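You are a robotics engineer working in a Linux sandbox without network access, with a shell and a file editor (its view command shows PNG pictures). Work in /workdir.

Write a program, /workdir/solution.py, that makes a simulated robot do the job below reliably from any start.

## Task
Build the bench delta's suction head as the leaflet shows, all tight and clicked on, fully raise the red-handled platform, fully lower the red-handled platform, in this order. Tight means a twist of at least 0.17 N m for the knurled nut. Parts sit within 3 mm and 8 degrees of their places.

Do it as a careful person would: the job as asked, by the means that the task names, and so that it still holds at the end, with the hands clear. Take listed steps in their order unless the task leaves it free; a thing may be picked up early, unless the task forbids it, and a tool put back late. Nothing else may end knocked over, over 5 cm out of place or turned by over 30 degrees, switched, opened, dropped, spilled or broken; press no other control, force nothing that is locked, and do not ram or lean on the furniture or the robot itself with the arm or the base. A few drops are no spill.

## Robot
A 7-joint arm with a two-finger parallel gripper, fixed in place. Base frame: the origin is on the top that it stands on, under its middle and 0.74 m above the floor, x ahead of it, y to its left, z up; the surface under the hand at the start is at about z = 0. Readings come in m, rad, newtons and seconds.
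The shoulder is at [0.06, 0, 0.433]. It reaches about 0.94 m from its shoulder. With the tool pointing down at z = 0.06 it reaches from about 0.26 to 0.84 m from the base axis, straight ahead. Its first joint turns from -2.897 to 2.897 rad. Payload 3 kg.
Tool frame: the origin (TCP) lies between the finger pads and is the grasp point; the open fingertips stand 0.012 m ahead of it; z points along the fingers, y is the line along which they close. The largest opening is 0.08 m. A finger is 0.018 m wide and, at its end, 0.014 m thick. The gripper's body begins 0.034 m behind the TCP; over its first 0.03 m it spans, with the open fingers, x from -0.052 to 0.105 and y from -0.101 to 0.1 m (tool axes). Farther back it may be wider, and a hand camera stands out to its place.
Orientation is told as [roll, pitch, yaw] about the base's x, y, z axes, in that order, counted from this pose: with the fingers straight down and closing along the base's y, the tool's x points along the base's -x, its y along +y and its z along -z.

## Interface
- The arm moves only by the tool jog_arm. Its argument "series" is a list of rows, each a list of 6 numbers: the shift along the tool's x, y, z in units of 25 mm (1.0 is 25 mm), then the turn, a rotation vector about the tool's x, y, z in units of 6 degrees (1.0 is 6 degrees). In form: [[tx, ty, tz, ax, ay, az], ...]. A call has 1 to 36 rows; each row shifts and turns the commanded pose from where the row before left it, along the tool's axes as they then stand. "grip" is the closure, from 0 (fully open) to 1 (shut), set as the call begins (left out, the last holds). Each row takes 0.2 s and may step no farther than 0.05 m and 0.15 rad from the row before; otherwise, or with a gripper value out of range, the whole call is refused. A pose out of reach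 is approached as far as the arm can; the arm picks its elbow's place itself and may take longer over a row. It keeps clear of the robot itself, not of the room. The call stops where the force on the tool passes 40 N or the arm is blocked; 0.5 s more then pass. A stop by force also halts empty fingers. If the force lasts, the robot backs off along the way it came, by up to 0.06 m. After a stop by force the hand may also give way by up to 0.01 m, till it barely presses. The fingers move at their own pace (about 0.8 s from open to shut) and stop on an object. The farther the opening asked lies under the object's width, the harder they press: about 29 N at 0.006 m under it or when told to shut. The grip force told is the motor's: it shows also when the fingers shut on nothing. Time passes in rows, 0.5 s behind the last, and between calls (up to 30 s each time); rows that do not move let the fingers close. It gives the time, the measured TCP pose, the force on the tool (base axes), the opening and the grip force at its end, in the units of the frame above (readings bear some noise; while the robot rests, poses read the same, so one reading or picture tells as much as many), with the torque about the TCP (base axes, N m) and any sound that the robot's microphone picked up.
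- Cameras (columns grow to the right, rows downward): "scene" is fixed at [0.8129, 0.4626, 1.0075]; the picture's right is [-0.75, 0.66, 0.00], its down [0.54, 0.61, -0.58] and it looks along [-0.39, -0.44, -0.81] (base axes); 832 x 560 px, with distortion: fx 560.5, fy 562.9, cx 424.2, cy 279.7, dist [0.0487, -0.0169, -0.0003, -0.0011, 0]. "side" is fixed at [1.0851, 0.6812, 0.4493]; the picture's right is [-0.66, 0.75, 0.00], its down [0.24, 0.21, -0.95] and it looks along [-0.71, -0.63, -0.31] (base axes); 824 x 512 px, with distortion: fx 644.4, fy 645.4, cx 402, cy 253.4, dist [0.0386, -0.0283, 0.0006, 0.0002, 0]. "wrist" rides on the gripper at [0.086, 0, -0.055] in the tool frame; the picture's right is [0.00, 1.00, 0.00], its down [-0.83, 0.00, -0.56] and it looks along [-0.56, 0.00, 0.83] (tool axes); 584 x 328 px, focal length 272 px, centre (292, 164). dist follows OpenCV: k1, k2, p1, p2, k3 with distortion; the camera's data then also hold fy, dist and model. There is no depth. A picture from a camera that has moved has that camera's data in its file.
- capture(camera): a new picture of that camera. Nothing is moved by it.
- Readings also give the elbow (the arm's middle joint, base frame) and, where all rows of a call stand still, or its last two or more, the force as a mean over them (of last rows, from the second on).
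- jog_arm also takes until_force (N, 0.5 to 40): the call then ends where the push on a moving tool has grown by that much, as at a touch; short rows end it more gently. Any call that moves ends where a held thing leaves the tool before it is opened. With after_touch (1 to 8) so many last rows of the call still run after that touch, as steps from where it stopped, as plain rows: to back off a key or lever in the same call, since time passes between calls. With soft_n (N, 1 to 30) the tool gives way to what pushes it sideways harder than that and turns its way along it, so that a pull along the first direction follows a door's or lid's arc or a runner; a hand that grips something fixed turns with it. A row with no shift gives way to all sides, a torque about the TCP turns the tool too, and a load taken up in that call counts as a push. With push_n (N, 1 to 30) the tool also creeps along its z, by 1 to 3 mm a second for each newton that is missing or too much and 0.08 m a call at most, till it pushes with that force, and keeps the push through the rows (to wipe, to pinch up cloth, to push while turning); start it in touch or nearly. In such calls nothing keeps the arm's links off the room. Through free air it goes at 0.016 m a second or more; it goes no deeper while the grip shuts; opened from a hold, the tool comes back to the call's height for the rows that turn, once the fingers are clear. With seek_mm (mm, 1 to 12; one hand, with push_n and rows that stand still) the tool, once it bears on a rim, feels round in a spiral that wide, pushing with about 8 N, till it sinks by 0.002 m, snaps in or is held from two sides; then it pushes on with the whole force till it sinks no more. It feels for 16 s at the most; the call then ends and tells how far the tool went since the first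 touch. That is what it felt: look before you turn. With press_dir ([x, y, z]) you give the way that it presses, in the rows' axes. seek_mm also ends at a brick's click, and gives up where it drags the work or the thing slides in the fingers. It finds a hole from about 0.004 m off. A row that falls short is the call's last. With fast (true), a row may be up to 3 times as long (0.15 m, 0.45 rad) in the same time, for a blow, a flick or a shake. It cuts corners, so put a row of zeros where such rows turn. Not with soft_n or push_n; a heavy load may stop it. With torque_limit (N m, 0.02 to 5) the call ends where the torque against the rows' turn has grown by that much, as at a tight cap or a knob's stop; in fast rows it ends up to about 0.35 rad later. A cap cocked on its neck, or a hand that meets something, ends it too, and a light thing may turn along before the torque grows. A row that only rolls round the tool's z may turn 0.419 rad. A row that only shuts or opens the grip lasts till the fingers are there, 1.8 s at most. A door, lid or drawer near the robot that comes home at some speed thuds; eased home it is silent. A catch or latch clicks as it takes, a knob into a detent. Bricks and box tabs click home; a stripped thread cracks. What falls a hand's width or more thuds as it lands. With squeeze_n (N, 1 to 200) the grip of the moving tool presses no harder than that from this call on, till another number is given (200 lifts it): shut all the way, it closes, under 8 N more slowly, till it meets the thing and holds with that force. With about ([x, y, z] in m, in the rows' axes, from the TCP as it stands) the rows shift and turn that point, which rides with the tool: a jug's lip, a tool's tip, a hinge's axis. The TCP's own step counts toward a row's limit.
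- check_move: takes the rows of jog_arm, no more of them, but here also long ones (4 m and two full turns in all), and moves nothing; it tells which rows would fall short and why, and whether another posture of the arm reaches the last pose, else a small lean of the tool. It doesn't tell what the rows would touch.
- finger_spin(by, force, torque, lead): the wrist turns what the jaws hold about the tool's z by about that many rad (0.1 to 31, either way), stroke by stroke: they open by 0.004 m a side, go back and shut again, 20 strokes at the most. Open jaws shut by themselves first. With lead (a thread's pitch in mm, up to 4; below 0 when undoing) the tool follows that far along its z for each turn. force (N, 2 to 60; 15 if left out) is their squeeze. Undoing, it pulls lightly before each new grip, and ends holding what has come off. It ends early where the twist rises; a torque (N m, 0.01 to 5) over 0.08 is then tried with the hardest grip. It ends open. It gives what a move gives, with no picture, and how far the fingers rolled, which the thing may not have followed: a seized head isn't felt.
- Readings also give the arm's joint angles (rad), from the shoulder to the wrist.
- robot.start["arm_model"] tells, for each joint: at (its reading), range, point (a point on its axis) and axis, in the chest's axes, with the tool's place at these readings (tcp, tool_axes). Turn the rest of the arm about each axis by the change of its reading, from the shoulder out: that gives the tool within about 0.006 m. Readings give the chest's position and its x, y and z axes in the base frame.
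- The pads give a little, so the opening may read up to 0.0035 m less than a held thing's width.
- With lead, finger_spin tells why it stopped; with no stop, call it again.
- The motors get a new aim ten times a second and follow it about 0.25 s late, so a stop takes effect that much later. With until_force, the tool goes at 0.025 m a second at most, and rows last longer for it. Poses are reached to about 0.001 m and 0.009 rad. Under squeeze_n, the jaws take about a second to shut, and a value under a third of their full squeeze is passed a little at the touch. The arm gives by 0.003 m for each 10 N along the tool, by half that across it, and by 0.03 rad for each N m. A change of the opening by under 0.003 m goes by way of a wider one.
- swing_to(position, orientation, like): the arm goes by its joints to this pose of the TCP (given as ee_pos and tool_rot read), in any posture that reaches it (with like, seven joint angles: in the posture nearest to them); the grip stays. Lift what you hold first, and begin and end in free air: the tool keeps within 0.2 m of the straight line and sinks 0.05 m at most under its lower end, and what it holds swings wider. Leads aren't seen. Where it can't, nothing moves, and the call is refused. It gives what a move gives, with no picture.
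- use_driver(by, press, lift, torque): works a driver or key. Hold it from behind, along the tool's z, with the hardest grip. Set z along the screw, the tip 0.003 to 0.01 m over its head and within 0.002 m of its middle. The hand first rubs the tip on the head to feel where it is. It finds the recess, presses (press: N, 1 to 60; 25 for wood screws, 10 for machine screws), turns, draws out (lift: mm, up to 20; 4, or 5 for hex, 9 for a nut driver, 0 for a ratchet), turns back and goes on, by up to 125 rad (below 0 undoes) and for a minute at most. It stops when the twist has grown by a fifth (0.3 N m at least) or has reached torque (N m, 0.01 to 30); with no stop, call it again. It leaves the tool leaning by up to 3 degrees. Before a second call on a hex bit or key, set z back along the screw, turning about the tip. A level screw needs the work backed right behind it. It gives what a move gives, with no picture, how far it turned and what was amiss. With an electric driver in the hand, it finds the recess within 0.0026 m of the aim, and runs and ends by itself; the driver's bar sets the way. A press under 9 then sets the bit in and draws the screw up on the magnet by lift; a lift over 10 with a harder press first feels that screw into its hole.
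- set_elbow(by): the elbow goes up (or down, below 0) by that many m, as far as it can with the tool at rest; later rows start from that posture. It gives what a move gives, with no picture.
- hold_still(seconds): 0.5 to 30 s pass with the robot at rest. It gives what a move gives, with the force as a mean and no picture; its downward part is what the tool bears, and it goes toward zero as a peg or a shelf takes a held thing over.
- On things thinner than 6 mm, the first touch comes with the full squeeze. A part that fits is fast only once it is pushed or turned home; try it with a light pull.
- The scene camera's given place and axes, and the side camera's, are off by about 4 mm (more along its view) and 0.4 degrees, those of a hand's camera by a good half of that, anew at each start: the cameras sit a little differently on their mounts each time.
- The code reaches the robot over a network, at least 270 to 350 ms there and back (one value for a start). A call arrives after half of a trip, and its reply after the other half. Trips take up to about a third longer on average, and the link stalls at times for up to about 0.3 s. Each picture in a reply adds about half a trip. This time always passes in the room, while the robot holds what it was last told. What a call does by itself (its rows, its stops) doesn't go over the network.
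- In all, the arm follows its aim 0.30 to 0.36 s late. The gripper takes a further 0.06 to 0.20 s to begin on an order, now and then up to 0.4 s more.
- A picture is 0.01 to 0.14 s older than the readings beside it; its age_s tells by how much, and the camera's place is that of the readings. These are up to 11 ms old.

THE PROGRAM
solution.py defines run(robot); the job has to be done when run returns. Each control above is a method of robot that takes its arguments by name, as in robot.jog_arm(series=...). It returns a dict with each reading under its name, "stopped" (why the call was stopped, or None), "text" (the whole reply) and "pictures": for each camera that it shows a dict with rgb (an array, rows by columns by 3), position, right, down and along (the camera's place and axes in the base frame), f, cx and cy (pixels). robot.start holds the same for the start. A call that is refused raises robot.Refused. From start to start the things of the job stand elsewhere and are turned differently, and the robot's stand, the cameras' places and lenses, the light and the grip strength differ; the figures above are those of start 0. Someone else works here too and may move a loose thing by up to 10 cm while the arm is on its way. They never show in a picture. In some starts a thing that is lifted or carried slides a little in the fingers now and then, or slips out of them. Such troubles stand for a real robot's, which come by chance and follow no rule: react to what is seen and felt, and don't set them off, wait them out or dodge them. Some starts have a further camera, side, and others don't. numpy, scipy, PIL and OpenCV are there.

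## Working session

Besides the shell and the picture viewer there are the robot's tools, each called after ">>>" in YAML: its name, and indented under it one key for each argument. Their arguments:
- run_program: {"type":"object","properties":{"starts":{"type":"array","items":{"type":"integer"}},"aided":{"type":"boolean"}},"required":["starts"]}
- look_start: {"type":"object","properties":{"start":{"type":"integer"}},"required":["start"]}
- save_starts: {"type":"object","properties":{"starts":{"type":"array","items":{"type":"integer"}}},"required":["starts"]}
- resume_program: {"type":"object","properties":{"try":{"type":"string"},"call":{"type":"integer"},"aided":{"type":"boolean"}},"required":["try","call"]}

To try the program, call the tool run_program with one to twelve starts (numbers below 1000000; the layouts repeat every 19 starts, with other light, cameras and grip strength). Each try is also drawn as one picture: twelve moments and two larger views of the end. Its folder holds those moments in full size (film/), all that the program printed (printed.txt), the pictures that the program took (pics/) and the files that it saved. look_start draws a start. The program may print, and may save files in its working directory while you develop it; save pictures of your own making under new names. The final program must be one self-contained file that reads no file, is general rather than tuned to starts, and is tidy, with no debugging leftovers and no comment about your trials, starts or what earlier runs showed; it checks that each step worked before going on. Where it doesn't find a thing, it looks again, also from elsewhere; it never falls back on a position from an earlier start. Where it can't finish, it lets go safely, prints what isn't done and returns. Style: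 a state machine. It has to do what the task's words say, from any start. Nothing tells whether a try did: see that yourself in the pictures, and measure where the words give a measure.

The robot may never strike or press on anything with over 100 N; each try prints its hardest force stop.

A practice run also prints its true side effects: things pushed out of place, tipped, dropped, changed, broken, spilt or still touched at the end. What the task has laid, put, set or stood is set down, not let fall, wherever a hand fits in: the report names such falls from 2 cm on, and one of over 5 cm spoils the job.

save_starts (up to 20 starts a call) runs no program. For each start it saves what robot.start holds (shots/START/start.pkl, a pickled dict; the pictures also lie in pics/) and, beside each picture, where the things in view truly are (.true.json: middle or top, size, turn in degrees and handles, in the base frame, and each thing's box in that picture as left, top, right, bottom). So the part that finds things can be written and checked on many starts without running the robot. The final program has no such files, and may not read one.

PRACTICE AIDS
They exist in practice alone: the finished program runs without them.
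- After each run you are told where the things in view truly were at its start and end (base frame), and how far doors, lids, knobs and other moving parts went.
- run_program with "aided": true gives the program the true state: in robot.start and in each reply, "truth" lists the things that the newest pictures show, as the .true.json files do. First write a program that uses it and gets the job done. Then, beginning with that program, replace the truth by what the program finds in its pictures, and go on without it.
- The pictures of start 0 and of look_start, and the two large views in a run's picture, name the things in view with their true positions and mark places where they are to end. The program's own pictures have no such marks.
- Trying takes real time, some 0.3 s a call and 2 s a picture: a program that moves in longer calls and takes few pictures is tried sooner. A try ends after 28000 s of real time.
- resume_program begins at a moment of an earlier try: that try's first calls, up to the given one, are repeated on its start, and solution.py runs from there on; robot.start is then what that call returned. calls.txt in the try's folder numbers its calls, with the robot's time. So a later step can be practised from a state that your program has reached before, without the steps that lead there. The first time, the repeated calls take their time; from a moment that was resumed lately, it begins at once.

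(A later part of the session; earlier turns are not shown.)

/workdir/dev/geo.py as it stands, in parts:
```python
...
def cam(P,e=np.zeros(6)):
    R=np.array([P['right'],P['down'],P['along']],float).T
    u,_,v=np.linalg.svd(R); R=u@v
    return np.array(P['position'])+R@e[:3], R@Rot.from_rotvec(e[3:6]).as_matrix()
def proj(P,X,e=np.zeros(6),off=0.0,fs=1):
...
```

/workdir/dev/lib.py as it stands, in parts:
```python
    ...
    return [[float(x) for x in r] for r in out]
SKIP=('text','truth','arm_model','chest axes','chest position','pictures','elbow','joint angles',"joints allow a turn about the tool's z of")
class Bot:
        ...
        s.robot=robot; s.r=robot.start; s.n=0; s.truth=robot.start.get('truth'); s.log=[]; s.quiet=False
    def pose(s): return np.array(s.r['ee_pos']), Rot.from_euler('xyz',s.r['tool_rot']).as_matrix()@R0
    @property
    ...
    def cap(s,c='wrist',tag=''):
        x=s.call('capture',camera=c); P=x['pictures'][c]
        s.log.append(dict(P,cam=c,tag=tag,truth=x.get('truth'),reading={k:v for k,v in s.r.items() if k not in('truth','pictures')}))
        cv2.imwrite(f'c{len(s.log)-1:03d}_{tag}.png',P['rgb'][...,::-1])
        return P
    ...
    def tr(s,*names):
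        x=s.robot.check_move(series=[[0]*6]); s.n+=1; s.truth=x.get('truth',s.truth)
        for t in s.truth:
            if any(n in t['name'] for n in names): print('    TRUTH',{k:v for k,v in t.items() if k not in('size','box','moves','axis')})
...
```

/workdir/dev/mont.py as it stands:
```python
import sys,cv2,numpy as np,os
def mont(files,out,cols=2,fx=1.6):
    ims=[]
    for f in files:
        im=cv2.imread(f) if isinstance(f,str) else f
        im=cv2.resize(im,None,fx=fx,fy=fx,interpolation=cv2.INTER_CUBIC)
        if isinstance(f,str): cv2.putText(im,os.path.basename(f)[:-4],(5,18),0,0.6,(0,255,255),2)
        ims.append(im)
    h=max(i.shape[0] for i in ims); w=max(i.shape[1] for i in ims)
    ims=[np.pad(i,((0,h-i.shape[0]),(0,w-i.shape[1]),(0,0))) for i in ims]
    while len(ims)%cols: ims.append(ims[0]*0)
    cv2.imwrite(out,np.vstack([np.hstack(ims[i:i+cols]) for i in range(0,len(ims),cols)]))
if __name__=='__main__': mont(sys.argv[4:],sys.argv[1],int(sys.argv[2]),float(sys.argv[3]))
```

View /workdir/v/a.png

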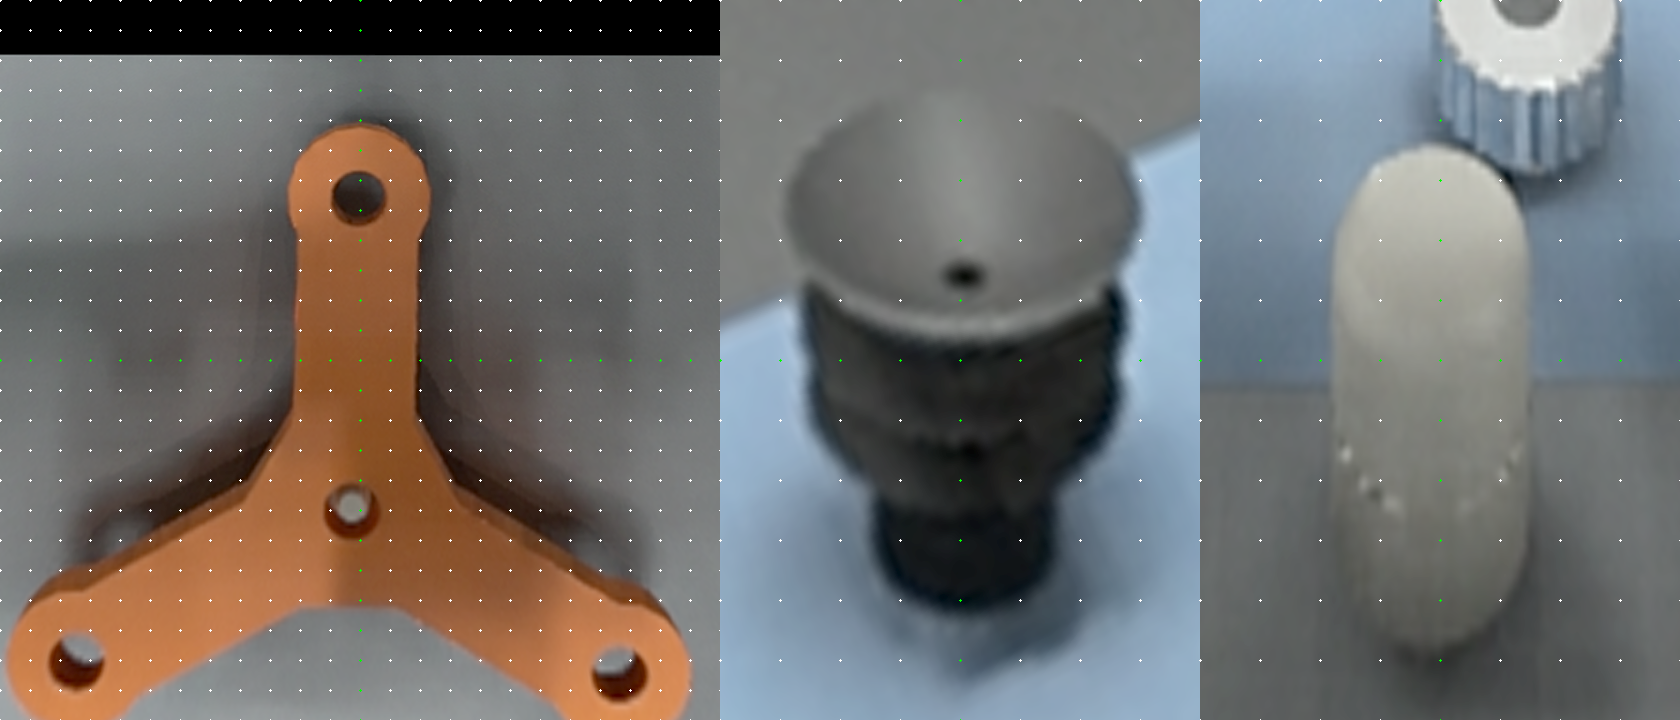

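```bash
mkdir -p /workdir/src; cd /workdir/src; cat > a_geometry.py <<'E'
import cv2
import numpy as np
from scipy.spatial.transform import Rotation

# ------------------------------------------------------------------ geometry

UP = np.array([0.0, 0.0, 1.0])
TOOL_DOWN = np.diag([-1.0, 1.0, -1.0])


def vec(*values):
    return np.array(values, float)


def unit(v):
    return v / np.maximum(np.linalg.norm(v, axis=-1, keepdims=True), 1e-12)


def turn(rotvec):
    return cv2.Rodrigues(np.asarray(rotvec, float))[0]


def turn_z(angle):
    return turn(UP * angle)


def rotvec_of(matrix):
    return Rotation.from_matrix(matrix).as_rotvec()


def heading(angle):
    return vec(np.cos(angle), np.sin(angle), 0.0)


def bearing(v):
    return float(np.arctan2(v[1], v[0]))


def wrap(angle, period=2 * np.pi):
    return (angle + period / 2) % period - period / 2


def flat(v):
    """Horizontal length of one vector or of many."""
    return np.linalg.norm(np.asarray(v)[..., :2], axis=-1)


def angle_between(a, b):
    return float(np.arccos(np.clip(unit(a) @ unit(b), -1, 1)))


def turn_onto(a, b):
    """The shortest rotation that takes direction a to direction b."""
    axis = np.cross(a, b)
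    if np.linalg.norm(axis) < 1e-9:
        axis = np.cross(a, vec(0.6, 0.8, 0.0) if abs(a[2]) > 0.5 else UP)
    return turn(unit(axis) * angle_between(a, b))


def tool_axes(yaw, lean=0.0):
    """Fingers down, the camera looking towards yaw; lean swings the fingers that way."""
    return turn_z(yaw) @ turn(vec(0, -lean, 0)) @ TOOL_DOWN


class Pose:
    """A rigid placement: position p and axes R."""

    def __init__(self, p, R=None):
        self.p = np.array(p, float)
        self.R = np.eye(3) if R is None else np.array(R, float)

    def __matmul__(self, other):
        return Pose(self.p + self.R @ other.p, self.R @ other.R)

    def inverse(self):
        return Pose(-self.R.T @ self.p, self.R.T)

    def world(self, points):
        return points @ self.R.T + self.p

    def local(self, points):
        return (points - self.p) @ self.R

    def shifted(self, shift):
        return Pose(self.p + shift, self.R)

    @property
    def axis(self):
        return self.R[:, 2]

    @property
    def tilt(self):
        return angle_between(self.axis, UP)
E
cat > b_shapes.py <<'E'
from a_geometry import *  #dev

# ------------------------------------------------------- shapes of the kit

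STUD_CIRCLE = 0.052
STUD_RADIUS = 0.0038
STUD_LENGTH = 0.058
STUD_ANGLES = np.radians([60, 180, 300])     # counted from the red handle
PLATFORM_HEIGHT = 0.138
PLATFORM_APOTHEM = 0.0605
HOLE_RADIUS = 0.0045
MAT_HEIGHT = 0.008


def ring(radius, z, count, centre=(0.0, 0.0), start=0.0, span=2 * np.pi):
    """Points of a level circle and their tangents."""
    a = start + (np.arange(count) + 0.5) * span / count
    zero = np.zeros(count)
    points = np.column_stack([centre[0] + radius * np.cos(a), centre[1] + radius * np.sin(a), zero + z])
    return points, np.column_stack([-np.sin(a), np.cos(a), zero])


def segment(a, b, count):
    s = (np.arange(count)[:, None] + 0.5) / count
    return a + s * (b - a), np.tile(unit(b - a), (count, 1))


def flanks(radius, low, high, eye, count, centre=(0.0, 0.0)):
    """The two outline edges of an upright cylinder as seen from eye."""
    middle = vec(*centre, 0.0)
    spread = np.arccos(min(1.0, radius / max(flat(eye - middle), 1e-6)))
    feet = [middle + radius * heading(bearing(eye - middle) + side * spread) for side in (-1, 1)]
    return [segment(foot + UP * low, foot + UP * high, count) for foot in feet]


def joined(pieces):
    return tuple(np.concatenate(column) for column in zip(*pieces))


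class Lathe:
    """A turned part. Its frame lies at half height, with z towards the end that goes on top."""

    def __init__(self, profile, rims, bores):
        profile = np.array(profile) / 1000
        self.height = profile[-1, 1]
        self.radii, self.levels = profile[:, 0], profile[:, 1] - self.height / 2
        self.radius = self.radii.max()
        self.rims = [(r / 1000, z / 1000 - self.height / 2) for r, z in rims + bores]

    def outline(self, eye):
        pieces = [ring(r, z, int(8 + 2400 * r)) for r, z in self.rims]
        for i in np.flatnonzero((np.diff(self.radii) == 0) & (np.diff(self.levels) > 0.003)):
            low, high = self.levels[i:i + 2]
            pieces += flanks(self.radii[i], low, high, eye, int(500 * (high - low)) + 1)
        points, tangents = joined(pieces)
        steps = vec(0.0006, 0.0015, 0.003, 0.005, 0.008, 0.012, 0.017, 0.023)[:, None, None]
        sight = points + steps * unit(eye - points)
        wall = np.interp(sight[..., 2], self.levels, self.radii, left=0, right=0)
        seen = ~(flat(sight) < wall - 0.0001).any(axis=0)
        return points[seen], tangents[seen]

    def hull(self):
        return np.concatenate([ring(r, z, 16)[0] for r, z in zip(self.radii, self.levels)])

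    def rest_height(self, tilt):
        """Height of the middle over a level surface that the part touches."""
        return float(np.max(self.radii * np.sin(tilt) - self.levels * np.cos(tilt)))


def tube(radius, height, bore):
    ends = [(radius, 0), (radius, height)]
    return Lathe(ends, ends, [(bore, 0), (bore, height)])


class Star:
    """A three-armed plate. Its frame lies at half height, with x along one arm."""

    ARM_HALF_WIDTH = 0.010
    EYE_RADIUS = 0.0118

    def __init__(self, height):
        self.height = height
        self.radius = STUD_CIRCLE + self.EYE_RADIUS
        w, neck = self.ARM_HALF_WIDTH, np.arcsin(self.ARM_HALF_WIDTH / self.EYE_RADIUS)
        root, end = 0.0165, STUD_CIRCLE - self.EYE_RADIUS * np.cos(neck)
        arm = joined([segment(vec(root, -w, 0), vec(end, -w, 0), 9),
                      ring(self.EYE_RADIUS, 0, 18, (STUD_CIRCLE, 0), neck - np.pi, 2 * (np.pi - neck)),
                      segment(vec(end, w, 0), vec(root, w, 0), 9),
                      segment(vec(root, w, 0), turn_z(2 * np.pi / 3) @ vec(root, -w, 0), 5)])
        thirds = [turn_z(k * 2 * np.pi / 3) for k in range(3)]
        self.edge = joined([(arm[0] @ R.T, arm[1] @ R.T) for R in thirds])
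        self.holes = np.array([R @ vec(STUD_CIRCLE, 0, 0) for R in thirds] + [np.zeros(3)])

    def outline(self, eye):
        points, tangents = self.edge
        facing = np.sum(np.cross(tangents, UP) * unit(eye - points), axis=1) > 0.1
        near = np.sign(eye[2]) * self.height / 2
        return joined([(points + UP * near, tangents), (points[facing] - UP * near, tangents[facing])]
                      + [ring(HOLE_RADIUS, near, 12, hole[:2]) for hole in self.holes])

    def hull(self):
        return np.concatenate([self.edge[0] + UP * side * self.height / 2 for side in (-1, 1)])

    def rest_height(self, tilt):
        return self.height / 2 + 0.6 * self.radius * np.sin(tilt)


class Platform:
    """The delta's platform. Its frame lies in the middle of its top, with x towards the handle."""

    studs = np.array([STUD_CIRCLE * heading(a) for a in STUD_ANGLES] + [np.zeros(3)])

    def __init__(self):
        self.covered = np.zeros(4)      # how far up each stud is hidden by parts

    def outline(self, eye):
        pieces = []
        for k in range(6):
            middle = PLATFORM_APOTHEM * heading(np.radians(30 + 60 * k))
            along = 0.026 * heading(np.radians(120 + 60 * k))
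            pieces.append(segment(middle - along, middle + along, 18))
        for stud, covered in zip(self.studs, self.covered):
            low, high = covered + 0.003, STUD_LENGTH - 0.003
            if high > low:
                pieces += flanks(STUD_RADIUS, low, high, eye, int(250 * (high - low)) + 2, stud[:2])
                away = bearing(stud - eye)
                pieces.append(ring(STUD_RADIUS - 0.001, STUD_LENGTH, 5, stud[:2], away - 1, 2))
        return joined(pieces)


SHAPES = {
    "gasket": Star(0.005),
    "manifold": Star(0.012),
    "ejector": tube(13.4, 14, 4.5),
    "filter": tube(8.8, 14, 4.5),
    "nut": tube(11.7, 13, 4.2),
    "muffler": Lathe([(8, 0), (8, 21), (7, 22)], [(8, 0), (8, 21)], [(4.2, 0)]),
    "cup": Lathe([(7.5, 0), (7.5, 9), (12.5, 13), (11, 16), (13.5, 20), (11.5, 23), (14.8, 28.4)],
                 [(7.5, 0), (12.5, 13), (13.5, 20), (14.8, 28.4)], []),
}
E
cat > c_vision.py <<'E'
from b_shapes import *  #dev

# -------------------------------------------------------------------- vision

CAMERA_IN_TOOL = vec(0.086, 0.0, -0.055)
CAMERA_LOOK = vec(-0.562, 0.0, 0.827)


def box_corners(x, y, z):
    return np.array([[a, b, c] for a in x for b in y for c in z], float)


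def finger_corners(gap, side):
    """Corners of a fingertip and of the shank behind it, in the tool frame."""
    g = gap / 2
    tip = box_corners((-0.0095, 0.0095), (g - 0.0005, g + 0.0145), (-0.013, 0.0125))
    shank = np.vstack([box_corners((-0.010, 0.010), (g + 0.004, g + 0.018), (-0.010,)),
                       box_corners((-0.012, 0.012), (g + 0.008, g + 0.030), (-0.036,))])
    return tip * vec(1, side, 1), shank * vec(1, side, 1)


class View:
    """One picture with its camera. Wrist pictures share one mount correction (shift, turn, zoom)."""

    def __init__(self, picture, mount=None, tool=None, gap=0.0):
        self.rgb = np.asarray(picture["rgb"], np.float32)
        self.size = np.array(self.rgb.shape[1::-1])
        u, _, v = np.linalg.svd(np.column_stack([picture[k] for k in ("right", "down", "along")]))
        self.given = Pose(picture["position"], u @ v)
        self.focal = vec(picture["f"], picture.get("fy") or picture["f"])
        self.centre = vec(picture["cx"], picture["cy"]) - 0.5
        dist = picture.get("dist")
        self.dist = np.zeros(5) if dist is None else np.array(dist, float)
        self.mount = np.zeros(7) if mount is None else mount
        self.tool = tool
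        self.clear = np.zeros(self.rgb.shape[:2], np.uint8)
        self.clear[3:-3, 3:-3] = 1
        if tool is not None:
            for side in (-1, 1):
                for corners in finger_corners(gap, side):
                    self.hide(tool.world(corners))
        self.fields = {}

    def camera(self, mount=None):
        mount = self.mount if mount is None else mount
        return self.given @ Pose(mount[:3], turn(mount[3:6]))

    @property
    def eye(self):
        return self.camera().p

    def project(self, points, mount=None):
        mount = self.mount if mount is None else mount
        q = self.camera(mount).local(points)
        xy = np.clip(q[..., :2] / np.maximum(q[..., 2:], 1e-4), -50, 50)
        if self.dist.any():
            k1, k2, p1, p2, k3 = self.dist
            x, y = xy[..., 0], xy[..., 1]
            r2 = np.minimum(x * x + y * y, 1.6)
            radial = 1 + r2 * (k1 + r2 * (k2 + r2 * k3))
            xy = np.stack([x * radial + 2 * p1 * x * y + p2 * (r2 + 2 * x * x),
                           y * radial + 2 * p2 * x * y + p1 * (r2 + 2 * y * y)], axis=-1)
        return xy * self.focal * (1 + mount[6]) + self.centre

    def on_level(self, pixels, z):
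        """Where the rays through these pixels meet the height z."""
        xy = (np.asarray(pixels, float) - self.centre) / (self.focal * (1 + self.mount[6]))
        xy = cv2.undistortPoints(xy.reshape(-1, 1, 2), np.eye(3), self.dist).reshape(xy.shape)
        camera = self.camera()
        rays = np.concatenate([xy, np.ones_like(xy[..., :1])], axis=-1) @ camera.R.T
        return camera.p + rays * (z - camera.p[2]) / np.minimum(rays[..., 2:], -1e-3)

    def scale(self, point):
        """Pixels for each metre at this point."""
        return self.focal[0] / max(self.camera().local(point)[2], 0.02)

    def hide(self, points):
        hull = cv2.convexHull(np.round(self.project(points)).astype(np.int32))
        cv2.fillConvexPoly(self.clear, hull, 0)
        cv2.polylines(self.clear, [hull], True, 0, 2)

    def pick(self, image, pixels):
        index = np.clip(np.round(pixels).astype(int), 0, self.size - 1)
        return image[index[..., 1], index[..., 0]]

    def shows(self, pixels):
        return self.pick(self.clear, pixels) > 0

    def colours(self, pixels):
        grid = pixels.reshape(-1, pixels.shape[-2], 2).astype(np.float32)
        values = cv2.remap(self.rgb, grid, None, cv2.INTER_LINEAR, borderMode=cv2.BORDER_REPLICATE)
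        return values.reshape(pixels.shape[:-1] + (3,))

    def field(self, blur):
        """Edge directions as doubled-angle vectors, about unit length on a clear edge."""
        if not self.fields:
            tone = np.log(cv2.GaussianBlur(self.rgb, (0, 0), 0.7) + 25)
            gx = cv2.Scharr(tone, cv2.CV_32F, 1, 0) / 32
            gy = cv2.Scharr(tone, cv2.CV_32F, 0, 1) / 32
            xx, yy, xy = (gx * gx).mean(axis=2), (gy * gy).mean(axis=2), (gx * gy).mean(axis=2)
            self.fields[0] = (np.dstack([xx - yy, 2 * xy]) / (xx + yy + 0.025 ** 2)[..., None]
                              * self.clear[..., None])
        if blur not in self.fields:
            self.fields[blur] = cv2.GaussianBlur(self.fields[0], (0, 0), blur)
        return self.fields[blur]

    def trace(self, shape, pose):
        """The shape's visible edges: points in its own frame, their pixels and the normals there."""
        points, tangents = shape.outline(pose.local(self.eye))
        pixels = self.project(pose.world(points))
        along = unit(self.project(pose.world(points + 1e-4 * tangents)) - pixels)
        return points, pixels, along[:, ::-1] * vec(-1, 1)

    def agreement(self, pixels, normals, blur=0):
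        """How well the picture's edges run along these points, from -1 to 1 for each."""
        doubled = np.stack([normals[..., 0] ** 2 - normals[..., 1] ** 2,
                            2 * normals[..., 0] * normals[..., 1]], axis=-1)
        return np.sum(self.pick(self.field(blur), pixels) * doubled, axis=-1)

    def edges_near(self, pixels, normals, window):
        """Offsets along the normals to the best edge within the window, and a weight for each."""
        s = np.arange(-window - 1.5, window + 1.51, 0.25)
        line = pixels[:, None] + s[:, None] * normals[:, None]
        aside = (normals[:, ::-1] * vec(-1, 1))[:, None]
        profile = (self.colours(line - aside) + self.colours(line) + self.colours(line + aside)) / 3
        slope = np.linalg.norm(profile[:, 6:] - profile[:, :-6], axis=2)
        s = s[3:-3]
        peak = np.zeros_like(slope, bool)
        peak[:, 1:-1] = (slope[:, 1:-1] >= slope[:, :-2]) & (slope[:, 1:-1] >= slope[:, 2:])
        level = profile.mean(axis=(1, 2))[:, None] + 25
        merit = peak * np.sqrt(slope / level) * np.exp(-0.5 * (s / window) ** 2)
        best = merit.argmax(axis=1)
        height = slope[np.arange(len(best)), best][:, None]
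        crest = np.clip(slope - 0.65 * height, 0, None) * (np.abs(s - s[best][:, None]) < 1.3)
        offsets = (crest * s).sum(axis=1) / (crest.sum(axis=1) + 1e-9)
        contrast = (height / level)[:, 0] * (merit.max(axis=1) > 0)
        found = pixels + offsets[:, None] * normals
        weights = (contrast ** 2 / (contrast ** 2 + 0.1 ** 2) * self.shows(pixels) * self.shows(found)
                   * (self.agreement(found, normals) > 0))
        return offsets, weights


def support(shape, pose, views):
    """The share of the shape's edges that the pictures bear out, and the share that is in view."""
    hits, shown = [], []
    for view in views:
        _, pixels, normals = view.trace(shape, pose)
        offsets, weights = view.edges_near(pixels, normals, 1.5)
        found = pixels + offsets[:, None] * normals
        hits.append(np.clip(view.agreement(found, normals) * 1.5, 0, 1) * np.exp(-(offsets / 1.2) ** 2)
                    * (weights > 0))
        shown.append(view.shows(pixels))
    hits, shown = np.concatenate(hits), np.concatenate(shown)
    return hits.sum() / max(shown.sum(), 0.4 * len(shown)), shown.mean()


def fit(shape, start, views, spread, windows, axes=np.eye(3), mount_spread=None):
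    """Moves a pose till the shape's edges lie on those of the pictures.

    spread tells how far it may be off in shift and turn along axes. With mount_spread the
    wrist camera's mount correction is fitted as well, in place.
    """
    mount = views[0].mount
    spread = np.concatenate([spread, np.zeros(7) if mount_spread is None else mount_spread])
    free = np.flatnonzero(spread > 0)
    x = np.concatenate([np.zeros(6), mount])

    def placed(x):
        return Pose(start.p + axes @ x[:3], turn(axes @ x[3:6]) @ start.R)

    for window in windows:
        traces = []
        for view in views:
            points, pixels, normals = view.trace(shape, placed(x))
            offsets, weights = view.edges_near(pixels, normals, window)
            traces.append((points, pixels + offsets[:, None] * normals, normals, weights))
        weights = np.concatenate([trace[3] for trace in traces])

        def misses(x):
            pose, trial = placed(x), None if mount_spread is None else x[6:]
            return np.concatenate([np.sum((view.project(pose.world(points), trial) - found) * normals, axis=1)
                                   for view, (points, found, normals, _) in zip(views, traces)])

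        miss = misses(x)
        slopes = np.column_stack([(misses(x + 1e-3 * spread * (np.arange(13) == i)) - miss) / 1e-3
                                  for i in free])
        now, step = x[free] / spread[free], np.zeros(len(free))
        for softness in (0.6, 0.4, 0.25, 0.25):
            w = weights / (1 + ((miss + slopes @ step) / (softness * window)) ** 2)
            step = -np.linalg.solve(slopes.T @ (slopes * w[:, None]) + np.eye(len(free)),
                                    slopes.T @ (w * miss) + now)
        x[free] += step * spread[free]
        if mount_spread is not None:
            mount[:] = x[6:]
    return placed(x)


def slide(shape, pose, view, reach, blur=1.0):
    """The best level shift of the pose within reach, as (score, pose)."""
    _, pixels, normals = view.trace(shape, pose)
    scale = view.scale(pose.p)
    stride = max(1.0, 1.5 * blur)
    s = np.arange(-np.ceil(reach * scale / stride), np.ceil(reach * scale / stride) + 1) * stride
    shifts = np.stack(np.meshgrid(s, s), axis=-1).reshape(-1, 1, 2)
    scores = view.agreement(pixels + shifts, normals, blur).mean(axis=1)
    best = scores.argmax()
    return scores[best], Pose(view.on_level(view.project(pose.p) + shifts[best, 0], pose.p[2]), pose.R)
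E
cd ../dev; cat > viz.py <<'E'
import sys; sys.path.insert(0,'/workdir/src')
from c_vision import *
def draw(view,items,z=3,crop=None,gamma=0.8):
    im=np.clip(view.rgb[...,::-1],0,255); im=(255*(im/255)**gamma).astype(np.uint8)
    im=cv2.resize(im,None,fx=z,fy=z,interpolation=cv2.INTER_CUBIC); allp=[]
    for sh,pose in items:
        _,px,_=view.trace(sh,pose); allp.append(px)
        for p,s in zip(px,view.shows(px)):
            if abs(p).max()<5000: cv2.circle(im,tuple(int(round(v)) for v in (p+0.5)*z-0.5),1,(0,255,0) if s else (0,0,255),-1)
    if crop:
        a=np.concatenate(allp); c=(a.min(0)+a.max(0))/2*z; im=cv2.getRectSubPix(im,crop,(float(c[0]),float(c[1])))
    return im
def sheet(ims,out='/workdir/v/a.png',cols=4):
    h=max(i.shape[0] for i in ims); w=max(i.shape[1] for i in ims)
    ims=[np.pad(i,((0,h-i.shape[0]),(0,w-i.shape[1]),(0,0))) for i in ims]
    while len(ims)%cols: ims.append(ims[0]*0)
    cv2.imwrite(out,np.vstack([np.hstack(ims[i:i+cols]) for i in range(0,len(ims),cols)]))
def label(im,t,y=14): cv2.putText(im,t,(3,y),0,0.45,(0,255,255),1); return im
def pose_of(r): return Pose(r['ee_pos'],Rotation.from_euler('xyz',r['tool_rot']).as_matrix()@TOOL_DOWN)
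def logview(L,mount): return View(L,mount,pose_of(L['reading']),L['reading']['finger_gap'])
def fmt(p): return f"{np.round(p.p*1000,2)} rv {np.round(np.degrees(rotvec_of(p.R)),2)}"
E
cat > t1.py <<'E'
from viz import *; import pickle,time
np.set_printoptions(precision=4,suppress=True,linewidth=160)
m=np.zeros(7)
V=[logview(p,m) for p in pickle.load(open('/workdir/runs/006_start0/log.pkl','rb')) if p['tag']=='cal']
for fs in(0,0.01):
  m[:]=0
  t=time.time(); P=fit(Platform(),Pose([0.36,-0.085,0.138]),V,[0.005,0.005,0.005,0,0,0.03],(8,6,4,3,2,1.5,1.5),mount_spread=[0.004]*3+[0.006]*3+[fs])
  print(fmt(P),m,support(Platform(),P,V),time.time()-t)
V=[logview(p,m) for p in pickle.load(open('/workdir/runs/004_start0/log.pkl','rb'))]
ims=[]
for i,k,p,yaw in[(0,'cup',(0.35,0.138,0.022),0),(1,'muffler',(0.501,0.161,0.019),0),(2,'nut',(0.544,0.333,0.0065),0),(3,'filter',(0.338,0.284,0.007),0),(3,'cup',(0.349,0.334,0.014),0),(4,'ejector',(0.19,0.319,0.007),0),(12,'gasket',(0.449-0.013,-0.375,0.0225),59),(13,'manifold',(0.314-0.012,-0.412+0.005,0.014),38)]:
    t=time.time(); s,q=slide(SHAPES[k],Pose(p,turn_z(np.radians(yaw))),V[i],0.008); q=fit(SHAPES[k],q,[V[i]],[0.003,0.003,0.003*(yaw>0),0,0,0.1*(yaw>0)],(3,2,1.5,1.5))
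    print(k,round(s,2),fmt(q),support(SHAPES[k],q,[V[i]]),time.time()-t); ims.append(draw(V[i],[(SHAPES[k],q)],3 if yaw==0 else 1.5,(400,400)))
sheet(ims)
E
python3 t1.py
```

```text
[359.55 -85.68 137.2 ] rv [ 0.    0.   -0.05] [-0.0014  0.0001  0.0055 -0.0061  0.0006  0.0016  0.    ] (np.float64(0.8632872206978217), np.float64(1.0)) 1.0337417125701904
[359.55 -85.68 137.23] rv [ 0.    0.   -0.04] [-0.0014  0.0001  0.0063 -0.006   0.0006  0.0015 -0.0043] (np.float64(0.8669041884887793), np.float64(1.0)) 0.6792120933532715
cup 0.57 [348.67 137.94  22.  ] rv [0. 0. 0.] (np.float64(0.5264592358876315), np.float64(1.0)) 0.060803890228271484
muffler 0.49 [499.58 160.13  19.  ] rv [0. 0. 0.] (np.float64(0.6711239099343344), np.float64(1.0)) 0.0508577823638916
nut 0.61 [542.74 332.82   6.5 ] rv [0. 0. 0.] (np.float64(0.5705664326807279), np.float64(1.0)) 0.0448760986328125
filter 0.86 [337.28 283.21   7.  ] rv [0. 0. 0.] (np.float64(0.760323540898807), np.float64(1.0)) 0.04838228225708008
cup 0.61 [346.93 332.54  14.  ] rv [0. 0. 0.] (np.float64(0.6558837274495865), np.float64(0.9320388349514563)) 0.031873226165771484
ejector 0.7 [189.46 317.54   7.  ] rv [0. 0. 0.] (np.float64(0.7570303948039384), np.float64(1.0)) 0.06472039222717285
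gasket 0.12 [ 446.88 -375.36   21.9 ] rv [ 0.    0.   60.43] (np.float64(0.2093135469307844), np.float64(0.9710144927536232)) 0.1002349853515625
manifold 0.11 [ 302.5  -407.28   13.38] rv [ 0.    0.   38.08] (np.float64(0.1504382393473556), np.float64(1.0)) 0.07922124862670898
```

View /workdir/v/a.png

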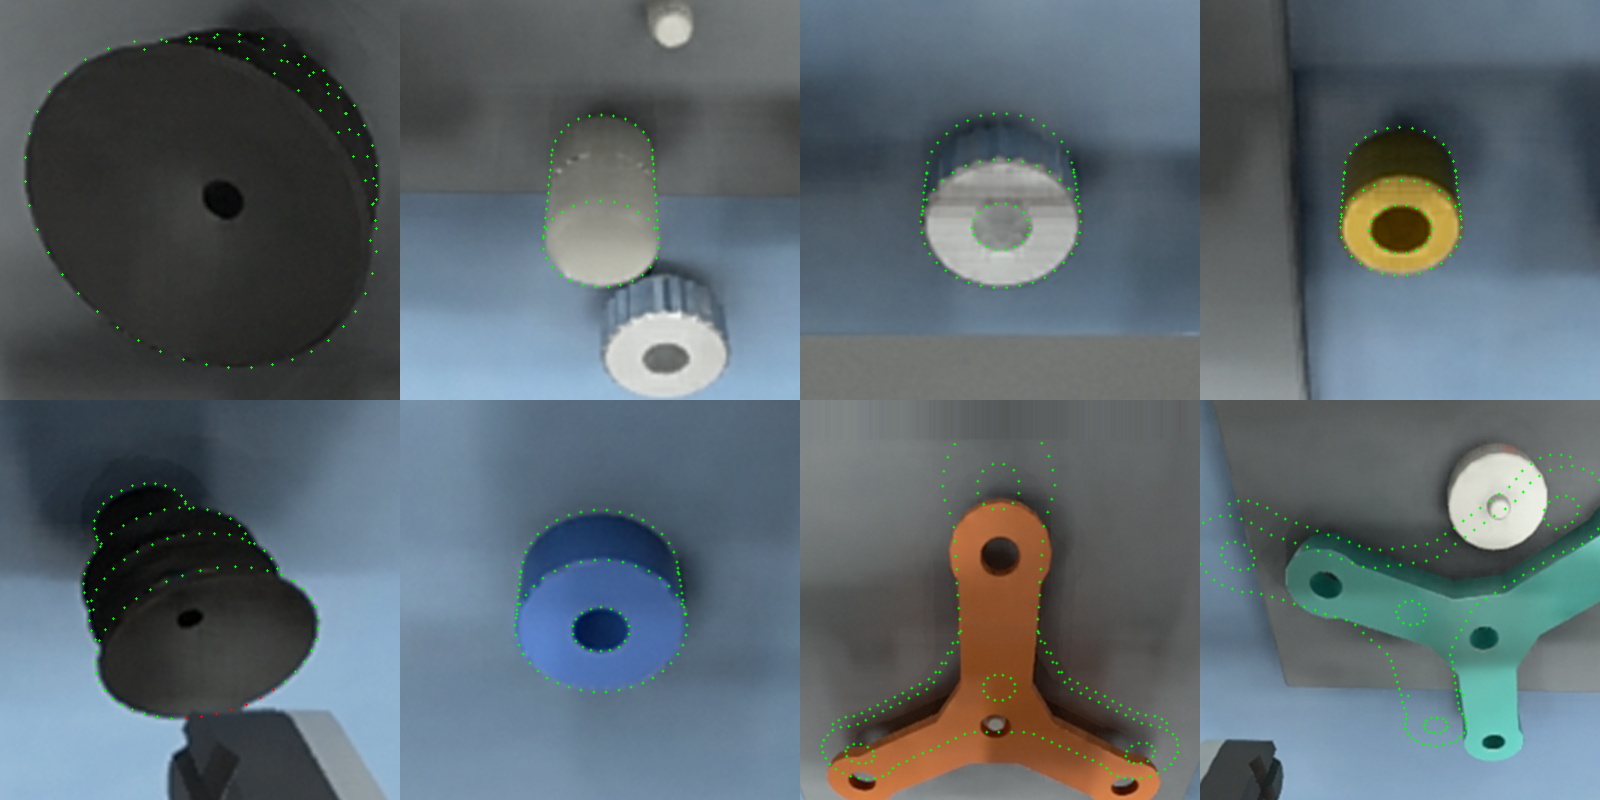

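```bash
cd /workdir; cat > dev/mech.py <<'E'
import sys,time,pickle; sys.path.insert(0,'/workdir/dev')
from viz import *
np.set_printoptions(precision=4,suppress=True,linewidth=160)
D=np.radians
SKIP=('text','truth','arm_model','chest axes','chest position','pictures','elbow','joint angles',"joints allow a turn about the tool's z of",'taken','stops so far')
def rows(a,b,step=0.045,tn=0.14):
    rv=rotvec_of(a.R.T@b.R); n=max(1,int(np.ceil(max(np.linalg.norm(b.p-a.p)/step,np.linalg.norm(rv)/tn))))
    out=[];R=a.R
    for i in range(n):
        out.append([float(v) for v in list(R.T@(b.p-a.p)/n/0.025)+list(rv/n/D(6))]); R=R@turn(rv/n)
    return out
class M:
    def __init__(s,robot,mount=(-0.0014,0.0001,0.0055,-0.0061,0.0006,0.0016,0)):
        s.robot=robot; s.r=robot.start; s.cmd=pose_of(s.r); s.n=0; s.k=1; s.mount=np.array(mount,float); s.log=[]; s.truth=s.r.get('truth'); s.cit=None
    @property
    def pose(s): return pose_of(s.r)
    def call(s,name,show=True,**k):
        t=time.time(); r=getattr(s.robot,name)(**k); s.n+=1
        if 'ee_pos' in r: s.r=r
        if r.get('truth'): s.truth=r['truth']
        if show or r.get('stopped'):
            print(s.n,name,{a:b for a,b in k.items() if a!='series'},'rt%.0f'%(time.time()-t),' '.join(f'{a}={str(b)[:260]}' for a,b in r.items() if a not in SKIP and b is not None and not a.startswith('stopped in')).replace('wrist_force','F').replace('finger_',''),flush=True)
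        return r
    def go(s,p,R=None,step=0.045,tn=0.14,tail=0,show=False,**k):
        g=Pose(p,s.cmd.R if R is None else R); se=rows(s.cmd,g,step,tn)+[[0]*6]*tail
        if len(se)>36:
            s.call('jog_arm',show,series=se[:-36],**k); se=se[-36:]
        r=s.call('jog_arm',show or bool(set(k)-{'grip'}),series=se,**k)
        if r['stopped'] or set(k)&{'soft_n','push_n'}: s.sync()
        else:
            s.cmd=g
            if np.linalg.norm(r['wrist_force'])<2:
                s.k+=1; m=s.pose; s.cmd=Pose(g.p+(m.p-g.p)/s.k,turn(rotvec_of(m.R@g.R.T)/s.k)@g.R)
        return r
    def sync(s): s.cmd=s.pose; s.k=1
    def rel(s,d,**k): return s.go(s.cmd.p+d,**k)
    def grip(s,gap,show=True,**k): return s.call('jog_arm',show,series=[[0]*6],grip=float(np.clip(1-gap/0.08,0,1)),**k)
    def cap(s,tag='',c='wrist'):
        x=s.call('capture',False,camera=c); P=x['pictures'][c]
        s.log.append(dict(P,cam=c,tag=tag,truth=x.get('truth'),reading={k:v for k,v in s.r.items() if k not in('truth','pictures')}))
        cv2.imwrite(f'c{len(s.log)-1:03d}_{tag}.png',P['rgb'][...,::-1]); pickle.dump(s.log,open('log.pkl','wb'))
        if c!='wrist': return View(P)
        if s.cit is None: s.cit=Pose([0.0863,-0.0003,-0.0542],TOOL_DOWN@np.array([[0.0018,1,-0.001],[0.8262,-0.001,0.5635],[0.5635,-0.0018,-0.8262]]).T)
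        return View(P,s.mount,View(P).given@s.cit.inverse(),s.r['finger_gap'])
    def tr(s,name,near=None):
        s.call('check_move',False,series=[[0]*6])
        T=[t for t in s.truth if name in t['name']]
        if near is not None: T=[min(T,key=lambda t:np.linalg.norm(np.array(t['centre'])-near))]
        for t in T: print('    TRUTH',{k:v for k,v in t.items() if k not in('size','box','moves','axis')})
        return T
    def show(s,v,items,name): cv2.imwrite(name+'.png',draw(v,items,2))
PLAT=Pose([0.35955,-0.08568,0.1372],turn_z(-0.001))
E
cat > solution.py <<'E'
import sys; sys.path.insert(0,'/workdir/dev')
from mech import *
def star(b,kind,name,pick_yaw):
    sh=SHAPES[kind]; t=b.tr(name)[0]; a=D(t['yaw']+90)
    S=Pose(np.array(t['centre'])-0.013*heading(a),turn_z(a))
    a=pick_yaw+wrap(a-pick_yaw,2*np.pi/3)
    b.go(vec(*(S.p+0.027*heading(a))[:2],0.27),tool_axes(a),grip=0.5)
    b.go(S.p+0.027*heading(a)+UP*0.06,tool_axes(a))
    v=b.cap(kind); _,S=slide(sh,S,v,0.006); S=fit(sh,S,[v],[0.003,0.003,0.003,0.02,0.02,0.05],(4,3,2,1.5)); print(fmt(S),support(sh,S,[v]))
    a=a+wrap(bearing(S.R[:,0])-a,2*np.pi/3)
    g=S.p+0.027*heading(a)+UP*(0.012-min(sh.height/2+0.0005,0.003 if kind=='gasket' else 0.0015))
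    b.go(g,tool_axes(a),step=0.015,show=True); b.grip(0)
    H=b.pose.inverse()@S
    b.rel(UP*0.03,step=0.01); b.go(vec(*b.cmd.p[:2],0.24))
    def inhand(H):
        v=b.cap('held'); Q=fit(sh,v.tool@H,[v],[0.002,0.002,0.002,0.03,0.05,0.03],(6,4,3,2,1.5),axes=v.tool.R); H=v.tool.inverse()@Q
        print('in hand',H.p*1000,'axis',H.axis,support(sh,Q,[v])); b.show(v,[(sh,Q),(Platform(),PLAT)],f'o{len(b.log)}'); return H,v
    H,_=inhand(H)
    def target(H,z):
        cands=[Pose(PLAT.p+UP*z,turn_z(bearing(PLAT.R[:,0])+x))@H.inverse() for x in STUD_ANGLES]
        return max(cands,key=lambda c:c.R[:,0]@-heading(D(60)))
    T=target(H,STUD_LENGTH+sh.height/2+0.015); b.go(T.p,T.R)
    H,v=inhand(H)
    T=target(H,STUD_LENGTH+sh.height/2+0.004); b.go(T.p,T.R,step=0.005); print('err',(b.pose.p-T.p)*1000)
    b.cap('above')
    r=b.go(T.p-UP*0.016,T.R,step=0.002,until_force=5); print('err',(b.pose.p-T.p)*1000)
    H,v=inhand(H)
    if r['stopped']:
        b.call('jog_arm',series=[[0]*6]*2,push_n=6,seek_mm=3); b.sync(); H,v=inhand(H)
    b.go(vec(*T.p[:2],0.164),T.R,step=0.003,until_force=8); H,v=inhand(H)
    b.grip(0.032); b.go(vec(*T.p[:2],0.24),step=0.02); b.cap('after'); b.tr(name)
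def run(robot):
    b=M(robot)
    b.go([0.45,0.32,0.2],tool_axes(0)); 
    b.go([0.47,0.30,0.045],tool_axes(D(-25),D(30)),grip=0); b.cap('low')
    b.go([0.47,0.30,0.25],tool_axes(0))
    b.go([0.45,0.1,0.3],tool_axes(0))
    star(b,'gasket','gasket',D(-50))
    star(b,'manifold','manifold',D(-50))
E
```

```text
(no output)
```

>>> run_program:
  starts: [0]
  aided: true

```text
start 0: the program ran to its end; ended at 79 s after 47 calls; force stops 0; side effects: none; picture: runs/008_start0/film.png
truly, at the start (base frame, m): bench delta middle [0.36, -0.085, 0.035], turned 90.0 degrees; star gasket middle [0.449, -0.375, 0.023], turned 89.0 degrees; star manifold middle [0.314, -0.412, 0.014], turned 68.0 degrees; brass filter middle [0.284, 0.16, 0.015], turned 33.0 degrees; brass filter middle [0.338, 0.284, 0.007], turned -101.0 degrees; brass filter middle [0.273, 0.264, 0.015], turned -37.0 degrees; blue ejector middle [0.19, 0.319, 0.007], turned -118.0 degrees; knurled nut middle [0.504, 0.017, 0.007], turned -147.0 degrees; knurled nut middle [0.544, 0.333, 0.007], turned -57.0 degrees; knurled nut middle [0.267, 0.203, 0.015], turned 126.0 degrees; knurled nut middle [0.543, 0.172, 0.007], turned -101.0 degrees; small suction cup middle [0.546, 0.257, 0.014], turned 3.0 degrees; small suction cup middle [0.394, 0.167, 0.022], turned 32.0 degrees; small suction cup middle [0.349, 0.334, 0.014], turned -5.0 degrees; white muffler middle [0.501, 0.161, 0.019], turned 149.0 degrees; red-handled platform middle [0.373, -0.085, 0.137], slid to 0.0001 (shut 0.0, open 0.06)
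truly, at the end (base frame, m): bench delta middle [0.36, -0.085, 0.035], turned 90.0 degrees; star gasket middle [0.367, -0.096, 0.141], turned -149.0 degrees; star manifold middle [0.366, -0.096, 0.149], turned -150.0 degrees; brass filter middle [0.284, 0.16, 0.015], turned 33.0 degrees; brass filter middle [0.338, 0.284, 0.007], turned -101.0 degrees; brass filter middle [0.273, 0.264, 0.015], turned -37.0 degrees; blue ejector middle [0.19, 0.319, 0.007], turned -118.0 degrees; knurled nut middle [0.504, 0.017, 0.007], turned -147.0 degrees; knurled nut middle [0.544, 0.333, 0.007], turned -57.0 degrees; knurled nut middle [0.267, 0.203, 0.015], turned 126.0 degrees; knurled nut middle [0.543, 0.172, 0.007], turned -101.0 degrees; small suction cup middle [0.546, 0.257, 0.014], turned 3.0 degrees; small suction cup middle [0.394, 0.167, 0.022], turned 32.0 degrees; small suction cup middle [0.349, 0.334, 0.014], turned -5.0 degrees; white muffler middle [0.501, 0.161, 0.019], turned 149.0 degrees; red-handled platform middle [0.373, -0.085, 0.137], slid to -0.0 (shut 0.0, open 0.06)
truly, parts that move: red-handled platform slides from 0 (shut) to 60 (open) mm: 0.1 at the start, -0 to 0.1 on the way, -0 at the end
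: 8} rt5 time_s=36.5 ee_pos=[0.3739, -0.06, 0.1649] tool_rot=[0.007, -0.017, 1.049] F=[1.2, -2.5, 1.8] torque=[-0.06, -0.02, 0.06] gap=0.0188 grip_force=28.7
in hand [28.8431 -0.4903  8.8838] axis [-0.0205  0.0128 -1.0003] (np.float64(0.5659231875626332), np.float64(0.8454106280193237))
23 jog_arm {'grip': 0.6} rt3 time_s=39.7 ee_pos=[0.3739, -0.06, 0.1647] tool_rot=[0.009, -0.017, 1.049] F=[0.7, -0.5, -0.2] mean force=[-0.09, -0.04, 0.19] torque=[-0.01, 0.0, 0.0] gap=0.032 grip_force=0.1
    TRUTH {'name': 'star gasket', 'centre': [0.367, -0.096, 0.141], 'yaw': -149.0, 'tilt': 0, 'foot_top_z': [0.138, 0.143]}
    TRUTH {'name': 'star manifold', 'centre': [0.314, -0.412, 0.014], 'yaw': 68.0, 'tilt': 0, 'foot_top_z': [0.008, 0.02]}
[ 325.85 -417.13   13.36] rv [  0.33   0.24 157.6 ] (np.float64(0.8496637876720327), np.float64(1.0))
31 jog_arm {} rt1 time_s=52.0 ee_pos=[0.3296, -0.443, 0.0224] tool_rot=[0.005, 0.001, -1.433] F=[0.2, -0.5, 0.9] torque=[-0.01, 0.0, 0.01] gap=0.0399 grip_force=0.1
32 jog_arm {'grip': 1.0} rt2 time_s=53.6 ee_pos=[0.3295, -0.4429, 0.0222] tool_rot=[0.005, 0.003, -1.435] F=[0.1, 0.2, -0.9] mean force=[-0.12, -0.03, 0.07] torque=[-0.01, 0.03, 0.0] gap=0.0195 grip_force=29.5
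in hand [26.9419 -0.3729  9.068 ] axis [ 0.006   0.0024 -1.0001] (np.float64(0.688276231555027), np.float64(0.7971014492753623))
in hand [27.0827 -0.5015  9.0672] axis [ 0.0055  0.0009 -1.0003] (np.float64(0.7265126832239402), np.float64(0.7971014492753623))
err [-0.9047 -0.2634  0.6784]
40 jog_arm {'until_force': 5} rt5 time_s=68.5 ee_pos=[0.3724, -0.0616, 0.1985] tool_rot=[-0.002, 0.002, 1.051] F=[2.9, -2.4, -0.1] torque=[0.04, -0.04, -0.1] gap=0.0195 grip_force=29.2
err [ -0.3047   0.3366 -15.6216]
in hand [27.0004 -0.5585  9.1162] axis [ 0.0059  0.0017 -1.0004] (np.float64(0.7313838005922522), np.float64(0.8019323671497585))
42 jog_arm {'until_force': 8} rt8 time_s=72.6 ee_pos=[0.3724, -0.0621, 0.1655] tool_rot=[0.0, 0.002, 1.054] F=[0.5, 0.0, -0.4] torque=[0.04, 0.01, -0.04] gap=0.0195 grip_force=28.9
in hand [26.9731 -0.5164  9.2751] axis [ 0.0021  0.0009 -1.0006] (np.float64(0.6375652276180059), np.float64(0.8019323671497585))
44 jog_arm {'grip': 0.6} rt4 time_s=75.6 ee_pos=[0.3724, -0.0621, 0.1654] tool_rot=[0.0, 0.002, 1.046] F=[-0.3, -0.6, -0.2] mean force=[-0.08, 0.27, -0.04] torque=[-0.03, 0.0, 0.03] gap=0.0321 grip_force=0.1
    TRUTH {'name': 'star manifold', 'centre': [0.366, -0.096, 0.149], 'yaw': -150.0, 'tilt': 0, 'foot_top_z': [0.143, 0.155]}
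```

```bash
cd /workdir; d=runs/008_start0; head -14 $d/printed.txt | cut -c1-250; python3 -c "
import sys; sys.path.insert(0,'dev')
from mont import *
import glob
o=sorted(glob.glob('$d/o*.png'),key=lambda f:int(f.split('/o')[-1][:-4]))
r=lambda f:cv2.resize(cv2.imread(f),(584,328),interpolation=cv2.INTER_AREA)
mont([r('$d/c000_low.png'),r(o[1]),r(o[2]),r(glob.glob('$d/*after.png')[0])],'v/a.png',2,1.4)"
```

```text
    TRUTH {'name': 'star gasket', 'centre': [0.449, -0.375, 0.023], 'yaw': 89.0, 'tilt': 0, 'foot_top_z': [0.02, 0.025]}
[ 461.75 -376.25   21.67] rv [ -0.05   0.05 178.68] (np.float64(0.8690172533342763), np.float64(1.0))
10 jog_arm {} rt2 time_s=17.3 ee_pos=[0.4746, -0.4007, 0.0305] tool_rot=[0.0, -0.003, -1.065] F=[-0.5, -0.2, -0.8] torque=[-0.02, 0.02, 0.01] gap=0.0401 grip_force=0.0
11 jog_arm {'grip': 1.0} rt2 time_s=18.9 ee_pos=[0.4747, -0.4006, 0.0306] tool_rot=[0.002, -0.003, -1.073] F=[0.6, -0.9, 0.5] mean force=[0.11, 0.1, 0.13] torque=[-0.04, -0.01, 0.01] gap=0.0191 grip_force=29.3
in hand [28.795  -0.3411  8.6695] axis [-0.0176  0.0124 -0.9999] (np.float64(0.6112710273790292), np.float64(0.8365384615384616))
in hand [28.916  -0.4925  8.7116] axis [-0.0166  0.0123 -1.0001] (np.float64(0.7101363684848673), np.float64(0.8398058252427184))
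err [-0.55   -0.7074 -0.0973]
19 jog_arm {'until_force': 5} rt3 time_s=32.6 ee_pos=[0.3734, -0.061, 0.1956] tool_rot=[0.009, -0.019, 1.047] F=[0.2, 0.0, -0.4] torque=[0.0, -0.02, -0.03] gap=0.0188 grip_force=28.6
err [ -0.25    -0.4074 -15.2973]
in hand [28.9021 -0.5424  8.7705] axis [-0.0176  0.012  -1.0002] (np.float64(0.5848621811269431), np.float64(0.8446601941747572))
21 jog_arm {'until_force': 8} rt5 time_s=36.5 ee_pos=[0.3739, -0.06, 0.1649] tool_rot=[0.007, -0.017, 1.049] F=[1.2, -2.5, 1.8] torque=[-0.06, -0.02, 0.06] gap=0.0188 grip_force=28.7
in hand [28.8431 -0.4903  8.8838] axis [-0.0205  0.0128 -1.0003] (np.float64(0.5659231875626332), np.float64(0.8454106280193237))
23 jog_arm {'grip': 0.6} rt3 time_s=39.7 ee_pos=[0.3739, -0.06, 0.1647] tool_rot=[0.009, -0.017, 1.049] F=[0.7, -0.5, -0.2] mean force=[-0.09, -0.04, 0.19] torque=[-0.01, 0.0, 0.0] gap=0.032 grip_force=0.1
    TRUTH {'name': 'star gasket', 'centre': [0.367, -0.096, 0.141], 'yaw': -149.0, 'tilt': 0, 'foot_top_z': [0.138, 0.143]}
```

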